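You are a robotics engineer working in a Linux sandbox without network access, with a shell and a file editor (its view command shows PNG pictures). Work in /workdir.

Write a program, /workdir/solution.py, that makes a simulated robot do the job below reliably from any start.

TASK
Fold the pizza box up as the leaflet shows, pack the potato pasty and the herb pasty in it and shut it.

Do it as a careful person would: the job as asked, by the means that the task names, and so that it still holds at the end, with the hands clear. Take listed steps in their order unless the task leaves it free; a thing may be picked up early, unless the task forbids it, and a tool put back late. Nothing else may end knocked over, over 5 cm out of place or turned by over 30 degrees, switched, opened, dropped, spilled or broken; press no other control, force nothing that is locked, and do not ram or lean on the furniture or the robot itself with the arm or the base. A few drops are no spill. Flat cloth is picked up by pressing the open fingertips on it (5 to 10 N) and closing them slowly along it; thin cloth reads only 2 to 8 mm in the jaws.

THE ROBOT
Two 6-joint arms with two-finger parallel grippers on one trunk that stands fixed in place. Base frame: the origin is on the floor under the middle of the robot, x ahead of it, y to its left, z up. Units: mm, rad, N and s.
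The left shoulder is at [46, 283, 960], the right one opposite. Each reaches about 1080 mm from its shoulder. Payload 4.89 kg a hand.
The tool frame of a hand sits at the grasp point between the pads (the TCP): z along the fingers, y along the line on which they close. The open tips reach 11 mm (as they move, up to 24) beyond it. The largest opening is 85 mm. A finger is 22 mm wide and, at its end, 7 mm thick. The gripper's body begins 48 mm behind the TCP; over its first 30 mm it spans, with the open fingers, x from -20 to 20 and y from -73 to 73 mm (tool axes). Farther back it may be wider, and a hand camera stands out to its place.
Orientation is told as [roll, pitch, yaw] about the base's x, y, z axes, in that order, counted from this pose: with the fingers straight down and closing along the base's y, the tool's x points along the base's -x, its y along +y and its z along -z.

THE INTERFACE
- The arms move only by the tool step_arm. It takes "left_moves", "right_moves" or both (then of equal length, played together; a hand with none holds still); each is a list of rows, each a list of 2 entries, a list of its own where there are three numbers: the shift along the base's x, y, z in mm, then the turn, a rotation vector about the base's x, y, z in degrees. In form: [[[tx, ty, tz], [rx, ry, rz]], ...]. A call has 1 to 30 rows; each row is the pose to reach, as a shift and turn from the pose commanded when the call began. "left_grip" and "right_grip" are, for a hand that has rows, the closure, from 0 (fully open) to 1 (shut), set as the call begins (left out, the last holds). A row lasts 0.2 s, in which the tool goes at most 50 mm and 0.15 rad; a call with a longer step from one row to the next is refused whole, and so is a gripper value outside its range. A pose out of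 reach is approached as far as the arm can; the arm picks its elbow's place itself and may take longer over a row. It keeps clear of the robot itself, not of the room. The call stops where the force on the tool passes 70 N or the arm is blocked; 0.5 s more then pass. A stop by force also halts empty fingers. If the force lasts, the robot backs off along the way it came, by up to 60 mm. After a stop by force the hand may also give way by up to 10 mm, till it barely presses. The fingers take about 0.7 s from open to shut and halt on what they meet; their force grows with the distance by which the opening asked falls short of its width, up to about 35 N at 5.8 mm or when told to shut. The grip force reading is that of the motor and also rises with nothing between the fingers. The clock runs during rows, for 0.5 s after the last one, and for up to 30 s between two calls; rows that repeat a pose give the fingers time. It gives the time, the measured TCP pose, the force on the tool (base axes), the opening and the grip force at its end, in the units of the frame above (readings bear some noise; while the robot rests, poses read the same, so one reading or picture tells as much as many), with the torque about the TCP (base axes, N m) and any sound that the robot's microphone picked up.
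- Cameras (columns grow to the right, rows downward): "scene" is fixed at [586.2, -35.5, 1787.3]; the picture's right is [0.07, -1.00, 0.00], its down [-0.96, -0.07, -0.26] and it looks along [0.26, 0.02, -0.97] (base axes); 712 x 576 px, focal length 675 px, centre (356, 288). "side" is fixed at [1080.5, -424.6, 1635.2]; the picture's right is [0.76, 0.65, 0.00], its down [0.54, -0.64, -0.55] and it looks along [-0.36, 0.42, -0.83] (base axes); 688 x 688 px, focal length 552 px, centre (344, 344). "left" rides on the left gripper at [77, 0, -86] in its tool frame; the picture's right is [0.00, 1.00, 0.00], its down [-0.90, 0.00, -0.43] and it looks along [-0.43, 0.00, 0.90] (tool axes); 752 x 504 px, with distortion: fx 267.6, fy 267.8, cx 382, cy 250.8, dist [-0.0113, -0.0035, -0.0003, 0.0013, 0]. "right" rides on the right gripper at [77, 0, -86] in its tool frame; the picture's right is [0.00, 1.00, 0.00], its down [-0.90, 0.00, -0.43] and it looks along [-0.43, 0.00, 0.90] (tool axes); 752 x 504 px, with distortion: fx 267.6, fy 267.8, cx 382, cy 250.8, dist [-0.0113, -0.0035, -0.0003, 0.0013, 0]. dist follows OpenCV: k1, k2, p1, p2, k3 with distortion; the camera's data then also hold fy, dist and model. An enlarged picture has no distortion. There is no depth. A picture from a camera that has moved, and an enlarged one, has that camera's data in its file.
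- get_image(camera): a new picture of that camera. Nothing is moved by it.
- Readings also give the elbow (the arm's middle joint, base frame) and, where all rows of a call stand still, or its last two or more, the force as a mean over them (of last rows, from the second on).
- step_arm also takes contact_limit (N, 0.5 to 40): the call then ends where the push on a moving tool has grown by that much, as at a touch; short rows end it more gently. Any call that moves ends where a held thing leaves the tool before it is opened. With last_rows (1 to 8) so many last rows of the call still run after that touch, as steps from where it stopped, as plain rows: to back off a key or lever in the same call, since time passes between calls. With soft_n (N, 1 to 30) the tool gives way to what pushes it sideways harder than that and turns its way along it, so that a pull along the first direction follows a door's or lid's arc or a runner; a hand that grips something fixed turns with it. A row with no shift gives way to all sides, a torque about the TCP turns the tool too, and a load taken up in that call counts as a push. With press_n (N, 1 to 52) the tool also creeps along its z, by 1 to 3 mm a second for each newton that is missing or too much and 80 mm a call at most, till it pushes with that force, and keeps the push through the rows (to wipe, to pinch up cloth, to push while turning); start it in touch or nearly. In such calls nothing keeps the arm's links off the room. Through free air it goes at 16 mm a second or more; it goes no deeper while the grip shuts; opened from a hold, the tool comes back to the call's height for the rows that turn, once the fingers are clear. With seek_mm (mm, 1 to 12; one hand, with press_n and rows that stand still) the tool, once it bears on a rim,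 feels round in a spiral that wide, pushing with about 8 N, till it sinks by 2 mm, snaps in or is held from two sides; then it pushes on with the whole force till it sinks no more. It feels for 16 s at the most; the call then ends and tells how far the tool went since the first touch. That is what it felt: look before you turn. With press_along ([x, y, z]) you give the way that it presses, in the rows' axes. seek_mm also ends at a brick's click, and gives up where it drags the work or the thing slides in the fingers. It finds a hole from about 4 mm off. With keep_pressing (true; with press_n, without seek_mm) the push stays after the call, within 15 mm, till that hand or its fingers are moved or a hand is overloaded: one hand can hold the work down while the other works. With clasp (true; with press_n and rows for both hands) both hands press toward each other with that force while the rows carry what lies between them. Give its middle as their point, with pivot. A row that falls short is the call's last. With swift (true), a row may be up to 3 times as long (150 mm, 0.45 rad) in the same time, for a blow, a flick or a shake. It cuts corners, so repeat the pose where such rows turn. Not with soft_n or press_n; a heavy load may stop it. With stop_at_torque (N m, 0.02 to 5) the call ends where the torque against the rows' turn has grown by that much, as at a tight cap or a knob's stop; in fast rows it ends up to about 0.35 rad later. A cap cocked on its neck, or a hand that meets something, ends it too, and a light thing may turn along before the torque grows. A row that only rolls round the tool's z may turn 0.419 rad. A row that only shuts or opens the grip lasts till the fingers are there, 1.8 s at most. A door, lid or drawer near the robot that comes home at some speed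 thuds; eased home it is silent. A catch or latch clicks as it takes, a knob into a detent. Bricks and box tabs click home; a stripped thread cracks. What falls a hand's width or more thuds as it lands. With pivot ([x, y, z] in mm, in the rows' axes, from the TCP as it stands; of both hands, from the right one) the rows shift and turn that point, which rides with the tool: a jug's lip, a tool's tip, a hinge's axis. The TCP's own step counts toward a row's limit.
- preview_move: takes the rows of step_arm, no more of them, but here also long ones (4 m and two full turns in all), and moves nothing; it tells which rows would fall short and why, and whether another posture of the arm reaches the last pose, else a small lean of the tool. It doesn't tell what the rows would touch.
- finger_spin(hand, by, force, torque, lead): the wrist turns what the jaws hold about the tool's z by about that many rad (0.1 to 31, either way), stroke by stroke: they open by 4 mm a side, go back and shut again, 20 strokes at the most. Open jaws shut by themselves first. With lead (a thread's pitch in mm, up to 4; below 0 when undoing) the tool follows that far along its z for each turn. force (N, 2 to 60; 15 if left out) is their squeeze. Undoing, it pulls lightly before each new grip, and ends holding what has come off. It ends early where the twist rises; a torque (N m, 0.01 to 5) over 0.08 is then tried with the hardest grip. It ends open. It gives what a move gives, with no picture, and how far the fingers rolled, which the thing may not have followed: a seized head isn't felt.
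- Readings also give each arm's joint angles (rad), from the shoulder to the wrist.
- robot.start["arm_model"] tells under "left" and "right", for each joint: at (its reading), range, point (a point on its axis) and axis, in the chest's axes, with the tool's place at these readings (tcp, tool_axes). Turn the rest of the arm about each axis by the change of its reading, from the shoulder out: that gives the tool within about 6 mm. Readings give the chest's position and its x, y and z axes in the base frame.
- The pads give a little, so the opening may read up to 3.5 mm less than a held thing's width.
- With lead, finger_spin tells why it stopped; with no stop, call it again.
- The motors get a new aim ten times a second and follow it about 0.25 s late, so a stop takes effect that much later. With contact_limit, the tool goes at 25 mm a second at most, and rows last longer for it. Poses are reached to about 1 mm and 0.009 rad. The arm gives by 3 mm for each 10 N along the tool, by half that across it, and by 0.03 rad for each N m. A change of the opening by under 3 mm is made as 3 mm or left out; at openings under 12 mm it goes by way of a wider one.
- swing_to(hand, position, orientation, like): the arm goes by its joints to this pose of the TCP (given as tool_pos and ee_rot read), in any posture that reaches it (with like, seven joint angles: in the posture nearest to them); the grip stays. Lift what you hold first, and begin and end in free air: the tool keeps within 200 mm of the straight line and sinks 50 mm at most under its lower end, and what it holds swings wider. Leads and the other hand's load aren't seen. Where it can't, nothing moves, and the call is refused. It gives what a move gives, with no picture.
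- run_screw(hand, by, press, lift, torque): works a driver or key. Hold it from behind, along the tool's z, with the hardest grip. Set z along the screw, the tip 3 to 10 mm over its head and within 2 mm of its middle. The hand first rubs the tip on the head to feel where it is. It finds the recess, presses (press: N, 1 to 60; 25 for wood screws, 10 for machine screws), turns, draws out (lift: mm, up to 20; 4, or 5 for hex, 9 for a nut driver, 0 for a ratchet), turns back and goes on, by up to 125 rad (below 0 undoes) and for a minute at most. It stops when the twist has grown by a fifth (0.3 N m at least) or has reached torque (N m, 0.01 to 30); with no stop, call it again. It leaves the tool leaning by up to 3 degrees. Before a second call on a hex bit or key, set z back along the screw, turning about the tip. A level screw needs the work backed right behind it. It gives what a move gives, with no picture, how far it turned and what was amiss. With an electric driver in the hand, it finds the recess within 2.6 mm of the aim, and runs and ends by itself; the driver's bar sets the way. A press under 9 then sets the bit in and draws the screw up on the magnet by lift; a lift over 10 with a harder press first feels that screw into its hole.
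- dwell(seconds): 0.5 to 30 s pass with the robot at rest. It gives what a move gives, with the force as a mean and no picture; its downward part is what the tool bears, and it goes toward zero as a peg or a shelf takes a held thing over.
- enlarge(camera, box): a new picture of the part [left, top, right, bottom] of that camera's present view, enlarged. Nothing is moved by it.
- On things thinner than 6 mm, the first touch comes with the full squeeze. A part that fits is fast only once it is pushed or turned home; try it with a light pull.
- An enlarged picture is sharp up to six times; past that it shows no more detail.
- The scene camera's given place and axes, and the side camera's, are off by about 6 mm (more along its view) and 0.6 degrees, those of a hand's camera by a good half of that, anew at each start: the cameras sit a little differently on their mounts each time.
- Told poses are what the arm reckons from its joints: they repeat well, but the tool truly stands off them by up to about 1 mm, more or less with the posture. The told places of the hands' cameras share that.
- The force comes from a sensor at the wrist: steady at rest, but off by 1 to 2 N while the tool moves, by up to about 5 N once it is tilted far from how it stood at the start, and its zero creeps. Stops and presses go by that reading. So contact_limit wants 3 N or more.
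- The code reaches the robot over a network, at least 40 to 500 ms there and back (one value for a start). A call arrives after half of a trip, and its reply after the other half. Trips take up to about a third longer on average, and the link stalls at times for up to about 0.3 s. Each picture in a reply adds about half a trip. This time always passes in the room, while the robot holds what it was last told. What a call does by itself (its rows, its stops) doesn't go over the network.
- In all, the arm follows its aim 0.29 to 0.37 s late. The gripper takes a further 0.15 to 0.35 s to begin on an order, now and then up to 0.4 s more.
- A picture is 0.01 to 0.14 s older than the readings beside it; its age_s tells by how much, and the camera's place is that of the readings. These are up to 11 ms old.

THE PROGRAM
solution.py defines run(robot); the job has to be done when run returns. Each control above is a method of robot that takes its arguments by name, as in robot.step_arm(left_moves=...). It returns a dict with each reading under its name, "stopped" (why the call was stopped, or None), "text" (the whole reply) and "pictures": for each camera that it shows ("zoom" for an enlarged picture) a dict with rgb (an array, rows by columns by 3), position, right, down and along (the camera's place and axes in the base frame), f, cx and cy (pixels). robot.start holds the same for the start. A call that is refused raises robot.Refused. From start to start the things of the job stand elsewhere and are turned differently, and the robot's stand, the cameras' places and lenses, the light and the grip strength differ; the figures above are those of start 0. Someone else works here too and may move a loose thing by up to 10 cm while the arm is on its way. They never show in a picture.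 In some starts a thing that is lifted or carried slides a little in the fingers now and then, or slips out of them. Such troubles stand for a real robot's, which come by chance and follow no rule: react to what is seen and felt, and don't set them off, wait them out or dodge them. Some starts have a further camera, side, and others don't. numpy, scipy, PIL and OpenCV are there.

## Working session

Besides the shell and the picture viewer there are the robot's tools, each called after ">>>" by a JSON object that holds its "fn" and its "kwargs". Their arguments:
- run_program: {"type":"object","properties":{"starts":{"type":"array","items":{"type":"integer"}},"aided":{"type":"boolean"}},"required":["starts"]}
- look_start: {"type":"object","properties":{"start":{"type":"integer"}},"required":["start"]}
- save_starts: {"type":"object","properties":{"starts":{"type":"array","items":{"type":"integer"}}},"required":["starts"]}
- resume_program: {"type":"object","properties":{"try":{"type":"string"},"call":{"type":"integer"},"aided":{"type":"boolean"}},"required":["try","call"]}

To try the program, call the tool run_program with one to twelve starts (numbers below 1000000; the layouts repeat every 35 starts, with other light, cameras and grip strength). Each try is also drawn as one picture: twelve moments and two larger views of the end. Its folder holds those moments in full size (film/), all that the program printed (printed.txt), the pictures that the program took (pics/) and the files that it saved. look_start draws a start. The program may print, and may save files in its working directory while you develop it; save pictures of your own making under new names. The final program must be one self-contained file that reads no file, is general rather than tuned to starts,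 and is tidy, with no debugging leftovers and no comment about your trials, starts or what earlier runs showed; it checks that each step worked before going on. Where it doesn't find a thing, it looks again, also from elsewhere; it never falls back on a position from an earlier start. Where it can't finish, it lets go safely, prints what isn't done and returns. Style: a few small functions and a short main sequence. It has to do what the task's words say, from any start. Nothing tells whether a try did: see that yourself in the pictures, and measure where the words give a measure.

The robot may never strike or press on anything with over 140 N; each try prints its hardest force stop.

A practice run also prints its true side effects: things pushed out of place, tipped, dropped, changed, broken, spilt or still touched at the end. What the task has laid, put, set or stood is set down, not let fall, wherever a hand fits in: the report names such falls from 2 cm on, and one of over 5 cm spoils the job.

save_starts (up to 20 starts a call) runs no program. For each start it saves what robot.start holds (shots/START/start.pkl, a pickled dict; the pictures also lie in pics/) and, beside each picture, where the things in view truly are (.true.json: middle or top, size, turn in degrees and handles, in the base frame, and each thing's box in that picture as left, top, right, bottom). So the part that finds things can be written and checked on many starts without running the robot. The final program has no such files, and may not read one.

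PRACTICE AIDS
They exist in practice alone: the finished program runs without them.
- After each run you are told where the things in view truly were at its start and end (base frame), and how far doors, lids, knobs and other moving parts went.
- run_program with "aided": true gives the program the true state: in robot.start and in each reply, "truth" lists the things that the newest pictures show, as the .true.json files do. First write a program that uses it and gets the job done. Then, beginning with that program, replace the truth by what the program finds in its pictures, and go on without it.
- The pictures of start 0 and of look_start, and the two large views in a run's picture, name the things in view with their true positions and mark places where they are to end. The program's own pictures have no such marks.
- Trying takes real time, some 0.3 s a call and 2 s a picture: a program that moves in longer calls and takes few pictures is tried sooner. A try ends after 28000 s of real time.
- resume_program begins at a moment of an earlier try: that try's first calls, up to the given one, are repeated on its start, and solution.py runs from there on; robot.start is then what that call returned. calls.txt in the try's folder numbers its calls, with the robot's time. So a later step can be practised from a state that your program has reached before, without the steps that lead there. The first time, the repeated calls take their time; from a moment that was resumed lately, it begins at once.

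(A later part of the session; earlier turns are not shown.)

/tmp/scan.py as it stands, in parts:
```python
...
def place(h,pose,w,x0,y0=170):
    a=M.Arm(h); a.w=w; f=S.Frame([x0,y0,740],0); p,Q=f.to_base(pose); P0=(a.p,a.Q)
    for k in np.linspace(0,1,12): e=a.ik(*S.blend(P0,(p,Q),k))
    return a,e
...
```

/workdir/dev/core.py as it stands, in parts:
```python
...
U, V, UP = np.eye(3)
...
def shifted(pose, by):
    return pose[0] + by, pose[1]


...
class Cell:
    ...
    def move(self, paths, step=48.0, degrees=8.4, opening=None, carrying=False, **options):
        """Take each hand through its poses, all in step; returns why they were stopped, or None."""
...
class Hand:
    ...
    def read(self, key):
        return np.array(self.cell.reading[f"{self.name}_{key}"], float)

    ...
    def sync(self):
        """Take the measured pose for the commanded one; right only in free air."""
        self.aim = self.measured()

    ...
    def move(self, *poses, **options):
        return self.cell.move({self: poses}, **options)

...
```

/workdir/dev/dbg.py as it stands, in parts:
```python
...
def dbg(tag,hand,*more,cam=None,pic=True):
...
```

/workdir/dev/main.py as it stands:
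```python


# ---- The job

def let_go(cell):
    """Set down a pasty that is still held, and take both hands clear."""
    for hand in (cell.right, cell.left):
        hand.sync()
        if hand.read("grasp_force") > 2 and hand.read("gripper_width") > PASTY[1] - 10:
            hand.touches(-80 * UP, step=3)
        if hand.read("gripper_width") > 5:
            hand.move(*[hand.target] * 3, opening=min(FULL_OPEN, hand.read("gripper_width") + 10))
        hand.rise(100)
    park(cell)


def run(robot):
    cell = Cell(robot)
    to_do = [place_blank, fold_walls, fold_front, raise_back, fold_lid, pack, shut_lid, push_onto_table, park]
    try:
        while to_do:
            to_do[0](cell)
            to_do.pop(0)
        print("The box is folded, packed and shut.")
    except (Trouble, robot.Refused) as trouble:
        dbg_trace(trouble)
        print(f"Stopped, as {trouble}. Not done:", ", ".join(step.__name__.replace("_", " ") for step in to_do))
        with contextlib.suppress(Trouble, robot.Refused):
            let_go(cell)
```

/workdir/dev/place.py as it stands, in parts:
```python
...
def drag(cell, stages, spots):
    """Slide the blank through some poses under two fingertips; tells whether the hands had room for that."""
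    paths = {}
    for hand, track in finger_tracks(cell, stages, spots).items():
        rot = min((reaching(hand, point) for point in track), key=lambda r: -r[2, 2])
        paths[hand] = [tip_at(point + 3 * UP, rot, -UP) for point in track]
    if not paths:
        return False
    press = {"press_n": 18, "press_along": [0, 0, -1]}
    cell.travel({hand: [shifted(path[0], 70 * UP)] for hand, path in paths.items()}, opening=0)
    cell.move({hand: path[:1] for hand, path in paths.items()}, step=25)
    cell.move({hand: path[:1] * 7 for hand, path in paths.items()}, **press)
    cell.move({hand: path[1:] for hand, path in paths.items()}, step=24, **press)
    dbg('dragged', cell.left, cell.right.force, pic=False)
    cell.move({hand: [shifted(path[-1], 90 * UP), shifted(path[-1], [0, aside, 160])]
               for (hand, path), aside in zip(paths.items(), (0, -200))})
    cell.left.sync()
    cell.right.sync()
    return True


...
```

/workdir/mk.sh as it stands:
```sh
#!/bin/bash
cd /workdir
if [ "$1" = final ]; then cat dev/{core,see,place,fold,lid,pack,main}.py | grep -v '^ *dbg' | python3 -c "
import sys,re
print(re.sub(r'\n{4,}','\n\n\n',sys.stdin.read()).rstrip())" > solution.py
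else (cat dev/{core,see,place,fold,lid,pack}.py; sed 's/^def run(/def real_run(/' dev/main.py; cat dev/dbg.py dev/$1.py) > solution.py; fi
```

View /tmp/m.png

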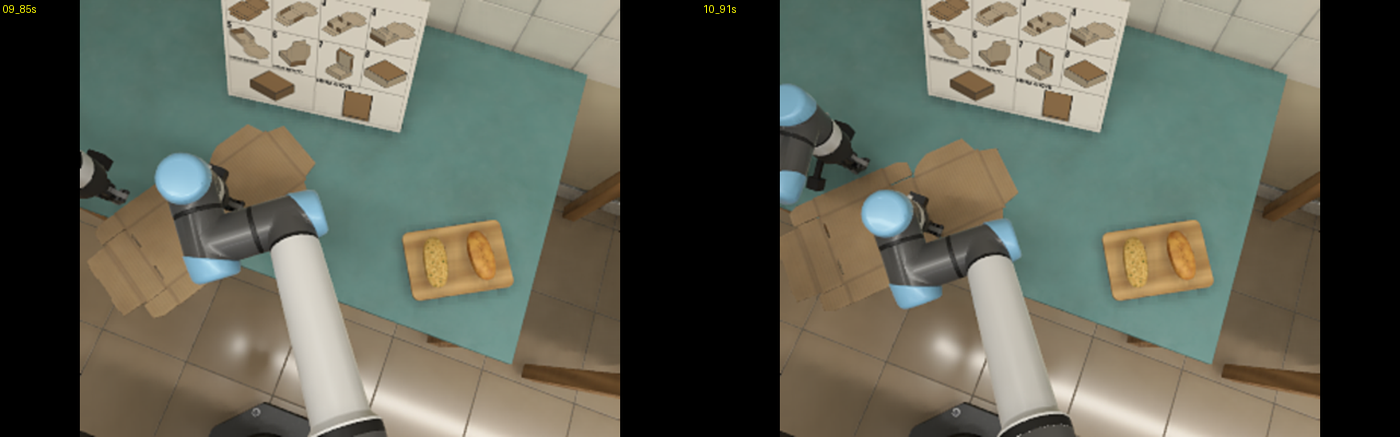

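```bash
cd /workdir; python3 - <<'E'
s=open('dev/place.py').read()
old=s[s.index('    cell.move({hand: path[1:] for hand'):s.index('    cell.left.sync()\n    cell.right.sync()\n    return True')]
new='''    with contextlib.suppress(Trouble):
        cell.move({hand: path[1:] for hand, path in paths.items()}, step=24, **press)
    dbg('dragged', cell.left, cell.right.force, pic=False)
    cell.move({hand: [shifted(hand.target, 90 * UP), shifted(hand.target, [0, aside, 160])]
               for hand, aside in zip(paths, (0, -200))})
'''
s=s.replace(old,new)
open('dev/place.py','w').write(s)
E
sed -n '/^def drag/,/^def turn_round/p' dev/place.py; ./mk.sh full; python3 /tmp/mturn.py 2>&1 | cut -c1-150; ./mk.sh t13
```

```text
def drag(cell, stages, spots):
    """Slide the blank through some poses under two fingertips; tells whether the hands had room for that."""
    paths = {}
    for hand, track in finger_tracks(cell, stages, spots).items():
        rot = min((reaching(hand, point) for point in track), key=lambda r: -r[2, 2])
        paths[hand] = [tip_at(point + 3 * UP, rot, -UP) for point in track]
    if not paths:
        return False
    press = {"press_n": 18, "press_along": [0, 0, -1]}
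    cell.travel({hand: [shifted(path[0], 70 * UP)] for hand, path in paths.items()}, opening=0)
    cell.move({hand: path[:1] for hand, path in paths.items()}, step=25)
    cell.move({hand: path[:1] * 7 for hand, path in paths.items()}, **press)
    with contextlib.suppress(Trouble):
        cell.move({hand: path[1:] for hand, path in paths.items()}, step=24, **press)
    dbg('dragged', cell.left, cell.right.force, pic=False)
    cell.move({hand: [shifted(hand.target, 90 * UP), shifted(hand.target, [0, aside, 160])]
               for hand, aside in zip(paths, (0, -200))})
    cell.left.sync()
    cell.right.sync()
    return True


def turn_round(cell, start):
570 (740, 220) 176 0.85 ok err0 gap81 low61 el0.73 far354 176:45,-111/-106,111 134:106,-45/-106,45 91:106,111/-106,-45 48:30,140/0,-60 7:30,230/0,-60
570 (740, 220) -178 0.85 ok err0 gap36 low41 el0.60 far354 -178:-106,-45/-97,230 -136:-106,45/106,111 -93:-97,230/106,111 -50:30,230/60,30 -8:30,230/3
570 (740, 220) 150 0.85 ok err0 gap90 low38 el0.59 far354 150:106,-112/-106,111 108:106,-45/-106,-112 65:106,111/-45,-111 22:30,230/0,-60 3:30,230/0,-
570 (740, 220) -150 0.85 ok err0 gap59 low77 el0.78 far353 -150:-106,45/97,230 -108:-106,111/106,111 -65:-97,230/106,45 -35:30,230/30,0 -5:30,230/0,-6
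570 (670, 220) 125 0.85 ok err0 gap109 low51 el0.67 far354 125:106,-112/-106,-45 82:106,111/-106,-112 40:30,170/0,-60 6:30,230/0,-60
570 (670, 220) -125 0.85 ok err0 gap57 low78 el0.80 far353 -125:-106,111/106,111 -82:-97,230/106,45 -40:30,230/30,0 -6:30,230/0,-60 -1:30,230/0,-60
570 (670, 220) 100 0.85 ok err0 gap110 low50 el0.67 far354 100:106,-45/-106,-112 58:106,111/-45,-111 15:30,230/0,-60 2:30,230/0,-60
570 (670, 220) -100 0.85 ok err0 gap75 low78 el0.81 far353 -100:-106,111/106,45 -58:-45,111/106,-45 -15:30,230/0,-60 -2:30,230/0,-60
570 (670, 220) 80 0.85 ok err0 gap109 low77 el0.81 far354 80:106,111/-106,-112 38:30,170/0,-60 6:30,230/0,-60
570 (670, 220) -80 0.85 ok err0 gap57 low78 el0.80 far353 -80:-97,230/106,45 -38:30,230/30,0 -6:30,230/0,-60
570 (670, 220) 60 0.85 ok err0 gap139 low78 el0.83 far346 60:106,111/-45,-111 18:30,230/0,-60 3:30,230/0,-60
570 (670, 220) -60 0.85 ok err0 gap90 low78 el0.82 far341 -60:-45,111/106,-45 -18:30,230/0,-60 -3:30,230/0,-60
570 (670, 220) 54 0.85 ok err0 gap97 low78 el0.81 far329 54:30,170/0,-60 8:30,230/0,-60
570 (670, 220) -54 0.85 ok err0 gap61 low78 el0.86 far325 -54:30,230/60,30 -8:30,230/30,0 -1:30,230/0,-60
680 (850, 220) 176 0.85 ok err0 gap79 low41 el0.62 far354 176:45,-111/-45,111 134:106,-45/-106,45 91:106,111/-106,-45 48:30,140/0,-60 7:30,230/0,-60
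680 (850, 220) -178 0.85 ok err0 gap54 low36 el0.57 far354 -178:-106,-45/45,111 -136:-106,45/106,111 -93:-97,230/106,111 -50:30,230/60,30 -8:30,230/30
680 (850, 220) 150 0.85 ok err0 gap98 low39 el0.61 far354 150:106,-112/-106,111 108:106,45/-106,45 65:106,111/-45,-111 22:30,230/0,-60 3:30,230/0,-60
680 (850, 220) -150 0.85 ok err0 gap75 low44 el0.65 far353 -150:-106,45/97,230 -108:-106,111/106,111 -65:-97,230/106,45 -35:30,230/30,0 -5:30,230/0,-6
680 (780, 220) 125 0.85 ok err0 gap115 low31 el0.56 far354 125:106,-45/-106,45 82:106,111/-106,-112 40:30,170/0,-60 6:30,230/0,-60
680 (780, 220) -125 0.85 ok err0 gap74 low58 el0.71 far353 -125:-106,111/106,111 -82:-97,230/106,45 -40:30,230/30,0 -6:30,230/0,-60 -1:30,230/0,-60
680 (780, 220) 100 0.85 ok err0 gap116 low34 el0.57 far354 100:106,45/-106,-45 58:106,111/-45,-111 15:30,230/0,-60 2:30,230/0,-60
680 (780, 220) -100 0.85 ok err0 gap87 low65 el0.74 far353 -100:-106,111/106,45 -58:-45,111/106,-45 -15:30,230/0,-60 -2:30,230/0,-60
680 (780, 220) 80 0.85 ok err0 gap116 low36 el0.60 far354 80:106,111/-106,-112 38:30,170/0,-60 6:30,230/0,-60
680 (780, 220) -80 0.85 ok err0 gap74 low56 el0.70 far353 -80:-97,230/106,45 -38:30,230/30,0 -6:30,230/0,-60
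680 (780, 220) 60 0.85 ok err0 gap148 low47 el0.66 far346 60:106,111/-45,-111 18:30,230/0,-60 3:30,230/0,-60
680 (780, 220) -60 0.85 ok err0 gap99 low68 el0.75 far341 -60:-45,111/106,-45 -18:30,230/0,-60 -3:30,230/0,-60
680 (780, 220) 54 0.85 ok err0 gap100 low53 el0.69 far329 54:30,170/0,-60 8:30,230/0,-60
680 (780, 220) -54 0.85 ok err0 gap76 low64 el0.74 far325 -54:30,230/60,30 -8:30,230/30,0 -1:30,230/0,-60
```

```bash
cd /workdir; cat dev/main.py; cat dev/pack.py
```

```text
# ---- The job

def let_go(cell):
    """Set down a pasty that is still held, and take both hands clear."""
    for hand in (cell.right, cell.left):
        hand.sync()
        if hand.read("grasp_force") > 2 and hand.read("gripper_width") > PASTY[1] - 10:
            hand.touches(-80 * UP, step=3)
        if hand.read("gripper_width") > 5:
            hand.move(*[hand.target] * 3, opening=min(FULL_OPEN, hand.read("gripper_width") + 10))
        hand.rise(100)
    park(cell)


def run(robot):
    cell = Cell(robot)
    to_do = [place_blank, fold_walls, fold_front, raise_back, fold_lid, pack, shut_lid, push_onto_table, park]
    try:
        while to_do:
            to_do[0](cell)
            to_do.pop(0)
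        print("The box is folded, packed and shut.")
    except (Trouble, robot.Refused) as trouble:
        dbg_trace(trouble)
        print(f"Stopped, as {trouble}. Not done:", ", ".join(step.__name__.replace("_", " ") for step in to_do))
        with contextlib.suppress(Trouble, robot.Refused):
            let_go(cell)


# ---- Packing

GRIP, WIDE, LET_GO = 50.0, 76.0, 59.0
SOFT_HOLD, FIRM_HOLD = 1.8, 4.0
PLACES, BACK_PLACE = (12.0, -14.0), 50.0
CARRY_LOW, CARRY_HIGH = 42.0, 66.0
ASIDE = (-40, -380, 260), attitude()


def pasties_in(cell, picture, ground=BOARD):
    """The pasties in a picture, in the box's frame."""
    found = find_pasties(picture, TABLE_HEIGHT + ground + PASTY[2] / 2)
    dbg_pasties(cell, found)
    return [Frame(cell.frame.local(pasty.origin), (pasty.yaw - cell.frame.yaw + 90) % 180 - 90) for pasty in found]


def in_box(pasty):
    return np.abs(pasty.origin[:2]).max() < SIDE_U + 10


def astride(spot, height, rot, opening=GRIP):
    """TCP pose with the fingertips on both sides of a spot, their lowest corner at a height."""
    sag = np.abs(rot[2, :2]) @ [PAD_HALF_WIDTH, opening / 2 + PAD_THICK]
    return tip_at((spot[0], spot[1], height + sag), rot, opening=opening)


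def grasp_spot(pasty, rot):
    """Where to aim the fingertips: leaning pads touch short of it."""
    return pasty.origin + 27 * rot[:, 2]


def outstretched(hand, point, lean, spin):
    away = hand.away(point)
    return turn(z=np.degrees(np.arctan2(away[1], away[0]))) @ attitude(-lean, 0, spin)


def go_over(hand, spot):
    """Go to where the hand's camera looks nearly straight down on a spot, however far off."""
    point = np.array([spot[0], spot[1], 170.0])
    away = hand.away(point)
    reach = np.linalg.norm(away)
    place = point - max(0.0, 1 - 990 / reach) * away
    hand.travel(*[(place, outstretched(hand, point, min(lean_to_reach(reach), 36), spin)) for spin in (-20, -90)],
                opening=WIDE)


def search_pasty(cell):
    """The nearest pasty outside the box, by the scene camera or else by the right hand's."""
    hand = cell.right
    hand.travel(shifted(hand.target, (170 - hand.target[0][2]) * UP), ASIDE, opening=WIDE)
    for spot in (None, (120, -400), (250, -250), (120, -160), (150, -580), (-80, -220), (350, -450)):
        if spot:
            go_over(hand, spot)
        found = [p for p in pasties_in(cell, hand.picture() if spot else cell.picture("scene")) if not in_box(p)]
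        if found:
            return min(found, key=lambda p: np.linalg.norm(hand.away(p.origin)))
    raise Trouble("a pasty was not found")


def grasp_attitude(hand, pasty):
    """The most upright attitude, closing across the pasty, in which the hand reaches it; or None."""
    away = hand.away(pasty.origin)
    spare = 5 * away / np.linalg.norm(away)
    yaws = sorted((yaw for yaw in pasty.yaw + np.array([-180, 0, 180]) if abs(yaw) < 115),
                  key=lambda yaw: np.linalg.norm(turn_between(hand.target[1], attitude(spin=yaw))))
    rots = (turn(z=yaw) @ attitude(-lean) for lean in (0, 12, 24, 33) for yaw in yaws)
    return next((rot for rot in rots if hand.reaches(astride(grasp_spot(pasty, rot) + spare, 100, rot))), None)


def look_closely(hand, pasty):
    """Come down over a pasty, look by look; returns it (None if it is gone) and the attitude to take it in."""
    boxed = in_box(pasty)
    for height in (100, 60, 60, 60):
        rot = grasp_attitude(hand, pasty)
        if rot is None:
            go_over(hand, pasty.origin)
        else:
            hand.travel(astride(pasty.origin, height + 20 * boxed, rot), opening=WIDE)
        seen = [p for p in pasties_in(hand.cell, hand.picture(), CARD if boxed else BOARD) if in_box(p) == boxed]
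        before, pasty = pasty, min(seen, key=lambda p: np.linalg.norm(pasty.local(p.origin)), default=None)
        if pasty is None:
            break
        turned = (pasty.yaw - before.yaw + 90) % 180 - 90
        if height < 100 and np.linalg.norm(before.local(pasty.origin)[:2]) < 7 and abs(turned) < 6:
            return pasty, None if rot is None else turn(z=turned) @ rot
    return None, None


def draw_nearer(hand, pasty):
    """Hook a pasty that is too far off to be taken and draw it along the board."""
    away = hand.away(pasty.origin)
    across, by = pasty.axes[:, 1] * np.sign(pasty.axes[:, 1] @ away), np.clip(np.linalg.norm(away) - 880, 30, 75)
    behind = pasty.origin + (PASTY[1] / 2 + 27) * across
    poses = (astride(behind, BOARD + 3, outstretched(hand, behind, lean, -160), 0) for lean in (30, 40, 50, 58))
    start = next((pose for pose in poses if hand.reaches(shifted(pose, 4 * across + 35 * UP))), None)
    if start is None:
        raise Trouble("a pasty is out of reach")
    end = shifted(start, -(by + 20) * across)
    hand.travel(shifted(start, 110 * UP - 60 * across), shifted(start, 35 * UP), opening=0)
    hand.move(start, end, step=10)
    dbg('drawn', hand)
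    hand.move(shifted(end, 10 * across), shifted(end, 100 * UP))
    go_over(hand, pasty.origin - by * across)
    return Frame(pasty.origin - by * across, pasty.yaw)


def draw_clear(hand, pasty, rot):
    """Straddle a pasty from an end and draw it aside if the other one is in a finger's way; tells whether it was."""
    picture, outward = hand.picture(), hand.away(pasty.origin) @ pasty.axes[:, 0]

    def is_pastry(along, across):
        spots = pasty.point(level_grid((PAD_HALF_WIDTH, 3), 1.0) + [along, across, 0])
        return np.median(yellowness(colours_at(picture, hand.cell.frame.point(spots)))) > 0.505

    side = next((side for side in (1, -1) if is_pastry(0, 47 * side)), None)
    if side is None or in_box(pasty):
        return False
    end = min((-72, 72), key=lambda end: (is_pastry(end, 40 * side), end * outward))
    spots = pasty.point([(end, -2 * side, 0), (0, -2 * side, 0), (0, -30 * side, 0), (0, -27 * side, 0)])
    hand.move(astride(spots[0], 45, rot, LET_GO), opening=LET_GO)
    hand.move(*[astride(spot, BOARD + 4, rot, LET_GO) for spot in spots], step=10)
    dbg('drawn clear', hand)
    hand.rise(60)
    return True


def grip_softly(hand):
    """Close a little further each time, in short strokes as a long one dents; a pasty that gives is held lightly."""
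    hand.move(*[hand.target] * 3, opening=PASTY[1] + 2)
    dbg('probed', hand, hand.read('grasp_force'), pic=False)
    if hand.read("grasp_force") > 3:
        return False
    for opening in PASTY[1] - np.arange(1.5, 5.1, 0.7):
        if hand.move(*[hand.target] * 3, opening=opening, carrying=True):
            hand.cell.wait(1)
        dbg('gripped', hand, round(opening, 1), hand.read('grasp_force'), pic=False)
        gives = hand.read("gripper_width") < PASTY[1] - 1
        if hand.read("grasp_force") > (SOFT_HOLD if gives else FIRM_HOLD):
            return True
        hand.move(*[hand.target] * 2, opening=min(hand.read("gripper_width"), PASTY[1]) + 3)
    return False


def take(hand, pasty, rot):
    """Grip a pasty softly, just above whatever it lies on, and lift it a little."""
    wide, highest = (LET_GO + 2, CARD + 5) if in_box(pasty) else (WIDE, BOARD + 5)

    def at(height, opening=wide):
        return astride(grasp_spot(pasty, rot), height, rot, opening)

    hand.move(at(58), at(40), opening=wide)
    hand.feel(-46 * UP, "what the pasty lies on", step=3)
    ground = hand.target[0][2] - at(0)[0][2]
    dbg('felt', hand, round(ground, 1), pic=False)
    if ground < highest:
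        hand.move(at(ground + 2, GRIP))
        if grip_softly(hand) and not hand.move(at(ground + 6, GRIP), at(CARRY_LOW, GRIP), step=12, carrying=True):
            return True
        hand.move(*[hand.target] * 2, opening=wide)
    hand.move(at(100))
    return False


def offset_in_hand(hand):
    """How far along u the held pasty sits off the middle of the jaws."""
    frame, (place, rot) = hand.cell.frame, hand.pose
    middle = place + tip_depth(GRIP) * rot[:, 2] + (PASTY[2] / 2 - 3 - PAD_HALF_WIDTH * abs(rot[2, 0])) * UP
    held = measure_pasty(hand.picture(), Frame(frame.point(middle), frame.yaw))
    dbg_pasties(hand.cell, [held] if held else [])
    if held is None or abs(held.yaw - frame.yaw) > 10:
        return -16 * rot[0, 2]
    return np.clip(frame.local(held.origin)[0] - middle[0], -30, 30)


def put(hand, v):
    """Carry the pasty low to the box and set it down on the floor, unless it slips out on the way."""
    (u_from, v_from, _), grasp = hand.target
    rot = attitude(-np.degrees(np.arcsin(abs(grasp[2, 0]))))
    path = [shifted(hand.target, min(0, -175 - v_from) * V), astride((0, -175), CARRY_LOW, rot),
            astride((0, -155), CARRY_HIGH, rot)]
    if max(abs(u_from), abs(v_from)) < 150:
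        path = [shifted(hand.target, (CARRY_HIGH - CARRY_LOW) * UP)]
    lost = hand.move(*path, astride((0, -40), CARRY_HIGH, rot), step=30, carrying=True)
    if not lost:
        spot = (-offset_in_hand(hand), v)
        lost = hand.move(astride(spot, CARRY_HIGH, rot), astride(spot, 14, rot), step=15, carrying=True)
    if not lost:
        hand.shift(-13 * UP, contact_limit=3, step=2, carrying=True)
    dbg('set', hand, lost, hand.target[0], hand.read('grasp_force'), pic=False)
    hand.move(*[shifted(hand.target, UP)] * 3, opening=LET_GO)
    hand.rise(90)


def look_into_box(hand):
    """The pasties that lie in the box, the foremost first."""
    hand.travel(shifted(hand.target, (150 - hand.target[0][2]) * UP), ((20, 0, 150), attitude()), opening=85)
    return sorted(filter(in_box, pasties_in(hand.cell, hand.picture(), CARD)), key=lambda p: p.origin[1])


def pack_pasty(cell, number):
    """Bring one more pasty to its place on the box's floor; returns where it is seen to lie."""
    hand, v, pasty = cell.right, PLACES[number], None
    for _ in range(8):
        pasty, rot = look_closely(hand, pasty or search_pasty(cell))
        if pasty and rot is None:
            pasty = draw_nearer(hand, pasty)
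        elif pasty and not draw_clear(hand, pasty, rot) and take(hand, pasty, rot):
            put(hand, v)
            packed = look_into_box(hand)
            pasty = packed[0] if len(packed) > number else None
            if pasty and np.all(np.abs([pasty.origin[0], pasty.origin[1] - v, pasty.yaw]) < [17, 14, 20]):
                return pasty
    raise Trouble("a pasty could not be packed")


def push_back(hand, pasty):
    """Push the first pasty to the back of the box, to make room for the second."""
    start, end = (tip_at((pasty.origin[0], v - PASTY[1] / 2, CARD + 3), attitude(), V)
                  for v in (pasty.origin[1] - 14, BACK_PLACE))
    hand.travel(shifted(start, 70 * UP), opening=0)
    hand.move(shifted(start, 25 * UP))
    hand.move(start, end, shifted(end, -6 * V), step=10)
    hand.rise()


def pack(cell):
    """The right hand packs both pasties while the left one steadies the box by a side wall."""
    left = cell.left
    steady = tip_at((SIDE_U, 66, WALL + 14), attitude(12, 30, -135))
    cell.right.travel(shifted(cell.right.target, [0, -80, 30]), ASIDE)
    left.travel(shifted(left.target, 90 * UP), shifted(steady, [0, 0, 130]), opening=0)
    left.move(steady)
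    left.press(12, "the side wall's top")
    dbg('steady', left, cam='side')
    push_back(cell.right, pack_pasty(cell, 0))
    pack_pasty(cell, 1)
    left.rise(150)
```

>>> {"fn": "run_program", "kwargs": {"starts": [24,59], "aided": true}}

```text
start 24: the program ran to its end; ended at 246 s after 109 calls; force stops 0; side effects: none; picture: runs/059_start24/film.png
truly, at the start (base frame, mm): pizza box middle [748.0, 85.0, 741.0], turned -1.0 degrees; potato pasty middle [775.0, -323.0, 763.0], turned 33.0 degrees; pizza box inside top [748.0, 86.0, 743.0], turned -1.0 degrees; herb pasty middle [727.0, -235.0, 763.0], turned 24.0 degrees; pizza box left side middle [642.0, 87.0, 741.0], turned to 0.0 degrees (shut 90.0, open 0.0); pizza box left back ear middle [645.0, 198.0, 741.0], turned to 0.0 degrees (shut 90.0, open 0.0); pizza box left front ear middle [639.0, -25.0, 741.0], turned to -0.0 degrees (shut 90.0, open 0.0); pizza box left lid wing middle [658.0, 308.0, 741.0], turned to 0.0 degrees (shut 90.0, open 0.0); pizza box back wall middle [751.0, 196.0, 741.0], turned to -0.0 degrees (shut 90.0, open 0.0); cooling board middle [751.0, -279.0, 746.0], turned 28.0 degrees; pizza box lid middle [754.0, 302.0, 741.0], turned to 0.0 degrees (shut 90.0, open 0.0); pizza box front wall middle [745.0, -27.0, 741.0], turned to -0.0 degrees (shut 90.0, open 0.0); pizza box wall top middle [744.0, -54.0, 741.0], turned to -0.0 degrees (shut 90.0, open 0.0); pizza box inner wall middle [744.0, -82.0, 741.0], turned to 0.0 degrees (shut 90.0, open 0.0); pizza box right side middle [854.0, 82.0, 741.0], turned to 0.0 degrees (shut 90.0, open 0.0); pizza box right back ear middle [857.0, 193.0, 741.0], turned to 0.0 degrees (shut 90.0, open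 0.0)
truly, at the end (base frame, mm): pizza box middle [634.0, 166.0, 742.0], turned -1.0 degrees; potato pasty middle [775.0, -323.0, 763.0], turned 33.0 degrees; pizza box inside top [634.0, 168.0, 743.0], turned -1.0 degrees; herb pasty middle [727.0, -235.0, 763.0], turned 24.0 degrees; pizza box inner wall middle [631.0, 0.0, 742.0], turned to 0.0 degrees (shut 90.0, open 0.0); pizza box wall top middle [632.0, 27.0, 742.0], turned to -0.0 degrees (shut 90.0, open 0.0); pizza box front wall middle [632.0, 55.0, 742.0], turned to 0.1 degrees (shut 90.0, open 0.0); pizza box right side middle [740.0, 165.0, 742.0], turned to 0.1 degrees (shut 90.0, open 0.0); pizza box left front ear middle [526.0, 55.0, 742.0], turned to 0.1 degrees (shut 90.0, open 0.0); pizza box right front ear middle [738.0, 52.0, 742.0], turned to 0.1 degrees (shut 90.0, open 0.0); pizza box back wall middle [635.0, 277.0, 741.0], turned to -0.0 degrees (shut 90.0, open 0.0); pizza box right back ear middle [741.0, 275.0, 742.0], turned to 0.1 degrees (shut 90.0, open 0.0); cooling board middle [751.0, -279.0, 746.0], turned 28.0 degrees; pizza box left side middle [527.0, 168.0, 742.0], turned to 0.0 degrees (shut 90.0, open 0.0); pizza box left back ear middle [529.0, 278.0, 742.0], turned to 0.0 degrees (shut 90.0, open 0.0); pizza box lid middle [637.0, 383.0, 741.0], turned to -0.0 degrees (shut 90.0, open 0.0)
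truly, parts that move: pizza box left side turns from 90 (shut) to 0 (open) degrees: 0 at the start, 0 to 0.1 on the way, 0 at the end; pizza box left back ear turns from 90 (shut) to 0 (open) degrees: 0 at the start, 0 to 0.4 on the way, 0 at the end; pizza box left front ear turns from 90 (shut) to 0 (open) degrees: -0 at the start, -0 to 0.2 on the way, 0.1 at the end; pizza box left lid wing turns from 90 (shut) to 0 (open) degrees: 0 at the start, -0.2 to 0.2 on the way, 0.1 at the end; pizza box back wall turns from 90 (shut) to 0 (open) degrees: -0 at the start, -0 to 0.2 on the way, -0 at the end; pizza box lid turns from 90 (shut) to 0 (open) degrees: 0 at the start, -0.2 to 0 on the way, -0 at the end; pizza box front wall turns from 90 (shut) to 0 (open) degrees: -0 at the start, -1 to 0.1 on the way, 0.1 at the end; pizza box wall top turns from 90 (shut) to 0 (open) degrees: -0 at the start, -0 to -0 on the way, -0 at the end
8] w=0.0  [ 8.   0.3 18.9]
48s blank [609.2 224.2 740. ] -40.1 mid [ 73.3 280. ] len 900.0 edge None true ([607.0, 223.0, 742.0], -40.0)
61s dragged: e=[-1.   1.7 -3.4] F=[-6.3  4.5 16.5] w=0.0  [ 7.7  3.3 17.5]
65s blank [585.8 265.1 740. ] -79.6 mid [ 74.8 278.2] len 720.0 edge None true ([584.0, 264.0, 742.0], -80.0)
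78s dragged: e=[ 0.1  1.4 -3.7] F=[-4.9  5.6 17.7] w=0.0  [ 7.2  3.3 17.2]
82s blank [601.2 318.3 740. ] -121.9 mid [ 80.3 279.7] len 780.0 edge None true ([599.0, 318.0, 742.0], -122.0)
93s dragged: e=[-1.   0.1 -6.2] F=[-9.1  3.  14.6] w=0.0  [ 5.  -4.  18.5]
98s blank [586.5 347.6 740. ] -136.6 mid [ 53.8 294.6] len 760.0 edge None true ([585.0, 347.0, 742.0], -136.0)
108s dragged: e=[-1.1  1.6 -3.4] F=[-5.4  3.2 14.9] w=0.0  [ 5.5  7.1 19.8]
112s blank [644.7 350.2 740. ] -166.0 mid [ 79.5 279.3] len 860.0 edge None true ([643.0, 350.0, 742.0], -166.0)
--- scrambled
128s blank [644.7 350.3 740. ] -166.0 mid [ 79.5 279.4] len 680.0 edge 582.0 true ([643.0, 350.0, 742.0], -166.0)
141s dragged: e=[ 4.6  0.2 -3.5] F=[ 9.5 -0.2 18.5] w=0.0  [-6.9  0.9 18.2]
146s blank [624.  340.7 740. ] -145.6 mid [ 83.2 280.5] len 575.0 edge None true ([623.0, 341.0, 742.0], -145.0)
159s dragged: e=[ 3.4  0.1 -3.5] F=[ 8.8  0.3 17.2] w=0.0  [-5.7 -4.6 18.6]
163s blank [584.9 310.9 740. ] -103.4 mid [ 73.9 294. ] len 420.0 edge None true ([586.0, 305.0, 742.0], -103.0)
167s blank [586.  310.3 740. ] -103.6 mid [ 74.9 293.1] len 615.0 edge None true ([586.0, 305.0, 742.0], -103.0)
178s dragged: e=[ 4.9  0.3 -3.4] F=[ 9.4 -0.6 18.4] w=0.0  [-5.  -4.1 17.5]
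183s blank [602.5 255.1 740. ] -61.4 mid [ 84.6 290.1] len 605.0 edge None true ([601.0, 251.0, 742.0], -62.0)
194s dragged: e=[ 3.8  0.2 -3.8] F=[ 9.3 -1.3 18.1] w=0.0  [-4.  -3.6 17.5]
199s blank [628.6 230.8 740. ] -33.6 mid [ 87.  291.5] len 665.0 edge None true ([628.0, 224.0, 742.0], -34.0)
210s dragged: e=[ 3.2  2.9 -3.6] F=[ 4.9  5.9 17.2] w=0.0  [-1.2  7.6 16.8]
214s blank [626.4 188.7 740. ] -10.4 mid [ 57.6 260.5] len 640.0 edge None true ([628.0, 181.0, 742.0], -10.0)
226s dragged: e=[ 2.4  3.9 -3.5] F=[ 2.4  8.  18.7] w=0.0  [-1.8  6.6 18.2]
230s blank [628.4 176.  740. ] -3.1 mid [ 50.2 248.9] len 620.0 edge None true ([631.0, 168.0, 742.0], -3.0)
241s dragged: e=[ 1.4  2.7 -3.6] F=[-0.1  7.7 15.8] w=0.0  [-0.9  6.4 17.8]
245s blank [631.3 173.9 740. ] -0.9 mid [ 50.3 246.9] len 620.0 edge None true ([634.0, 166.0, 742.0], -1.0)
placed [631.3 173.9 740. ] -0.8530634716979402 582.0295857988166

start 59: the program ran to its end; ended at 232 s after 107 calls; force stops 0; side effects: none; picture: runs/059_start59/film.png
truly, at the start (base frame, mm): pizza box middle [748.0, 85.0, 741.0], turned -1.0 degrees; potato pasty middle [775.0, -323.0, 763.0], turned 33.0 degrees; pizza box inside top [748.0, 86.0, 743.0], turned -1.0 degrees; herb pasty middle [727.0, -235.0, 763.0], turned 24.0 degrees; pizza box left back ear middle [645.0, 198.0, 741.0], turned to 0.0 degrees (shut 90.0, open 0.0); pizza box left side middle [642.0, 87.0, 741.0], turned to 0.0 degrees (shut 90.0, open 0.0); pizza box left lid wing middle [658.0, 308.0, 741.0], turned to 0.0 degrees (shut 90.0, open 0.0); pizza box back wall middle [751.0, 196.0, 741.0], turned to -0.0 degrees (shut 90.0, open 0.0); pizza box left front ear middle [639.0, -25.0, 741.0], turned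 to -0.0 degrees (shut 90.0, open 0.0); pizza box lid middle [754.0, 302.0, 741.0], turned to 0.0 degrees (shut 90.0, open 0.0); cooling board middle [751.0, -279.0, 746.0], turned 28.0 degrees; pizza box front wall middle [745.0, -27.0, 741.0], turned to -0.0 degrees (shut 90.0, open 0.0); pizza box wall top middle [744.0, -54.0, 741.0], turned to -0.0 degrees (shut 90.0, open 0.0); pizza box lid flap middle [756.0, 403.0, 741.0], turned to 0.0 degrees (shut 90.0, open 0.0); pizza box right back ear middle [857.0, 193.0, 741.0], turned to 0.0 degrees (shut 90.0, open 0.0); pizza box inner wall middle [744.0, -82.0, 741.0], turned to 0.0 degrees (shut 90.0, open 0.0)
truly, at the end (base frame, mm): pizza box middle [626.0, 175.0, 741.0], turned -1.0 degrees; potato pasty middle [775.0, -323.0, 763.0], turned 33.0 degrees; pizza box inside top [626.0, 177.0, 743.0], turned -1.0 degrees; herb pasty middle [727.0, -235.0, 763.0], turned 24.0 degrees; pizza box inner wall middle [624.0, 8.0, 742.0], turned to 0.0 degrees (shut 90.0, open 0.0); pizza box wall top middle [625.0, 36.0, 742.0], turned to -0.0 degrees (shut 90.0, open 0.0); pizza box front wall middle [625.0, 64.0, 742.0], turned to 0.0 degrees (shut 90.0, open 0.0); pizza box right side middle [732.0, 174.0, 742.0], turned to 0.1 degrees (shut 90.0, open 0.0); pizza box right front ear middle [731.0, 61.0, 742.0], turned to 0.3 degrees (shut 90.0, open 0.0); pizza box left front ear middle [519.0, 64.0, 742.0], turned to -0.0 degrees (shut 90.0, open 0.0); pizza box right back ear middle [734.0, 284.0, 742.0], turned to 0.3 degrees (shut 90.0, open 0.0); pizza box back wall middle [628.0, 286.0, 742.0], turned to 0.0 degrees (shut 90.0, open 0.0); cooling board middle [751.0, -279.0, 746.0], turned 28.0 degrees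; pizza box left side middle [520.0, 176.0, 742.0], turned to 0.1 degrees (shut 90.0, open 0.0); pizza box left back ear middle [522.0, 287.0, 742.0], turned to 0.0 degrees (shut 90.0, open 0.0); pizza box lid middle [629.0, 392.0, 742.0], turned to -0.0 degrees (shut 90.0, open 0.0)
truly, parts that move: pizza box left back ear turns from 90 (shut) to 0 (open) degrees: 0 at the start, 0 to 0.4 on the way, 0 at the end; pizza box left side turns from 90 (shut) to 0 (open) degrees: 0 at the start, 0 to 0.1 on the way, 0.1 at the end; pizza box left lid wing turns from 90 (shut) to 0 (open) degrees: 0 at the start, 0 to 0.1 on the way, 0.1 at the end; pizza box back wall turns from 90 (shut) to 0 (open) degrees: -0 at the start, -0 to 0.2 on the way, 0 at the end; pizza box left front ear turns from 90 (shut) to 0 (open) degrees: -0 at the start, -0 to 0.1 on the way, -0 at the end; pizza box lid turns from 90 (shut) to 0 (open) degrees: 0 at the start, -0.1 to 0 on the way, -0 at the end; pizza box front wall turns from 90 (shut) to 0 (open) degrees: -0 at the start, -0.6 to -0 on the way, 0 at the end; pizza box wall top turns from 90 (shut) to 0 (open) degrees: -0 at the start, -0 to -0 on the way, -0 at the end
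] len 895.0 edge None true ([674.0, 198.0, 742.0], 1.0)
43s dragged: e=[ 1.6  3.6 -4.2] F=[-1.8  7.4 16.2] w=0.0  [ 8.3 -0.4 18.8]
47s blank [612.3 218.3 740. ] -38.1 mid [ 77.1 275.7] len 910.0 edge None true ([612.0, 219.0, 742.0], -38.0)
60s dragged: e=[-0.8  2.7 -3.9] F=[-5.1  4.9 15.6] w=0.0  [ 8.6 -1.3 17.3]
65s blank [581.6 263.3 740. ] -75.5 mid [ 72.1 281.6] len 795.0 edge None true ([582.0, 264.0, 741.0], -75.0)
74s dragged: e=[-0.4  2.6 -4.1] F=[-6.2  5.5 16.5] w=0.0  [ 8.6 -0.8 17. ]
79s blank [593.3 311.2 740. ] -115.1 mid [ 79.2 280.2] len 770.0 edge None true ([593.0, 312.0, 742.0], -115.0)
88s dragged: e=[-0.6  1.8 -4. ] F=[-5.4  3.8 17.9] w=0.0  [ 8.9  1.1 18.2]
93s blank [619.3 337.4 740. ] -143.0 mid [ 83.1 279.1] len 845.0 edge None true ([619.0, 338.0, 742.0], -143.0)
103s dragged: e=[-1.2  0.5 -3.9] F=[-7.6  2.6 19.3] w=0.0  [ 6.1  4.3 16.4]
108s blank [642.3 350.6 740. ] -167.6 mid [ 77.8 279.3] len 860.0 edge None true ([642.0, 352.0, 742.0], -167.0)
--- scrambled
123s blank [642.6 350.6 740. ] -167.7 mid [ 78.  279.3] len 671.6666666666666 edge 579.2 true ([642.0, 352.0, 742.0], -167.0)
135s dragged: e=[ 4.1 -0.  -3.9] F=[ 8.  -0.4 18.7] w=0.0  [-0.3 -8.7 17.8]
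141s blank [612.  340.7 740. ] -138.7 mid [ 80.9 285.9] len 825.0 edge None true ([610.0, 342.0, 742.0], -138.0)
152s dragged: e=[ 2.3 -0.5 -3.8] F=[ 6.7 -3.5 16.9] w=0.0  [-4.4 -4.8 17.4]
156s blank [585.3 297.6 740. ] -96.5 mid [ 78.7 289.4] len 715.0 edge None true ([584.0, 299.0, 742.0], -96.0)
168s dragged: e=[ 5.2  0.5 -3.5] F=[ 9.9  1.2 19.4] w=0.0  [-7.5 -1.4 19.5]
172s blank [600.1 245.1 740. ] -56.7 mid [ 81.9 285.1] len 880.0 edge None true ([598.0, 246.0, 742.0], -57.0)
183s dragged: e=[ 3.5  1.6 -3.8] F=[ 5.5  3.8 15.2] w=0.0  [-5.7 -4.2 12.6]
188s blank [606.1 214.5 740. ] -34.0 mid [ 67.8 275. ] len 900.0 edge None true ([605.0, 215.0, 742.0], -34.0)
200s dragged: e=[ 3.8  4.  -3.8] F=[ 6.6  6.2 19.2] w=0.0  [-1.   7.4 17.6]
204s blank [618.  186.3 740. ] -10.9 mid [ 52.6 257.9] len 820.0 edge None true ([617.0, 187.0, 742.0], -11.0)
214s dragged: e=[ 2.2  3.7 -3.9] F=[ 2.9  8.9 17.6] w=0.0  [-1.8  5.7 18.6]
218s blank [624.8 176.1 740. ] -3.2 mid [ 49.7 249. ] len 785.0 edge None true ([623.0, 177.0, 742.0], -3.0)
228s dragged: e=[ 1.5  3.3 -3.8] F=[-0.1  7.2 16. ] w=0.0  [ 0.5  6.8 17.8]
232s blank [627.7 174.4 740. ] -0.9 mid [ 49.7 247.4] len 790.0 edge None true ([626.0, 175.0, 741.0], -1.0)
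placed [627.7 174.4 740. ] -0.928298886059334 579.2130177514792
```

```bash
cd /workdir; ./mk.sh final; python3 dev/lint.py; python3 -m py_compile solution.py; grep -c dbg solution.py; awk 'length>120' solution.py; wc -l solution.py; cp solution.py dev/final_060.py
```

```text
0
1201 solution.py
```

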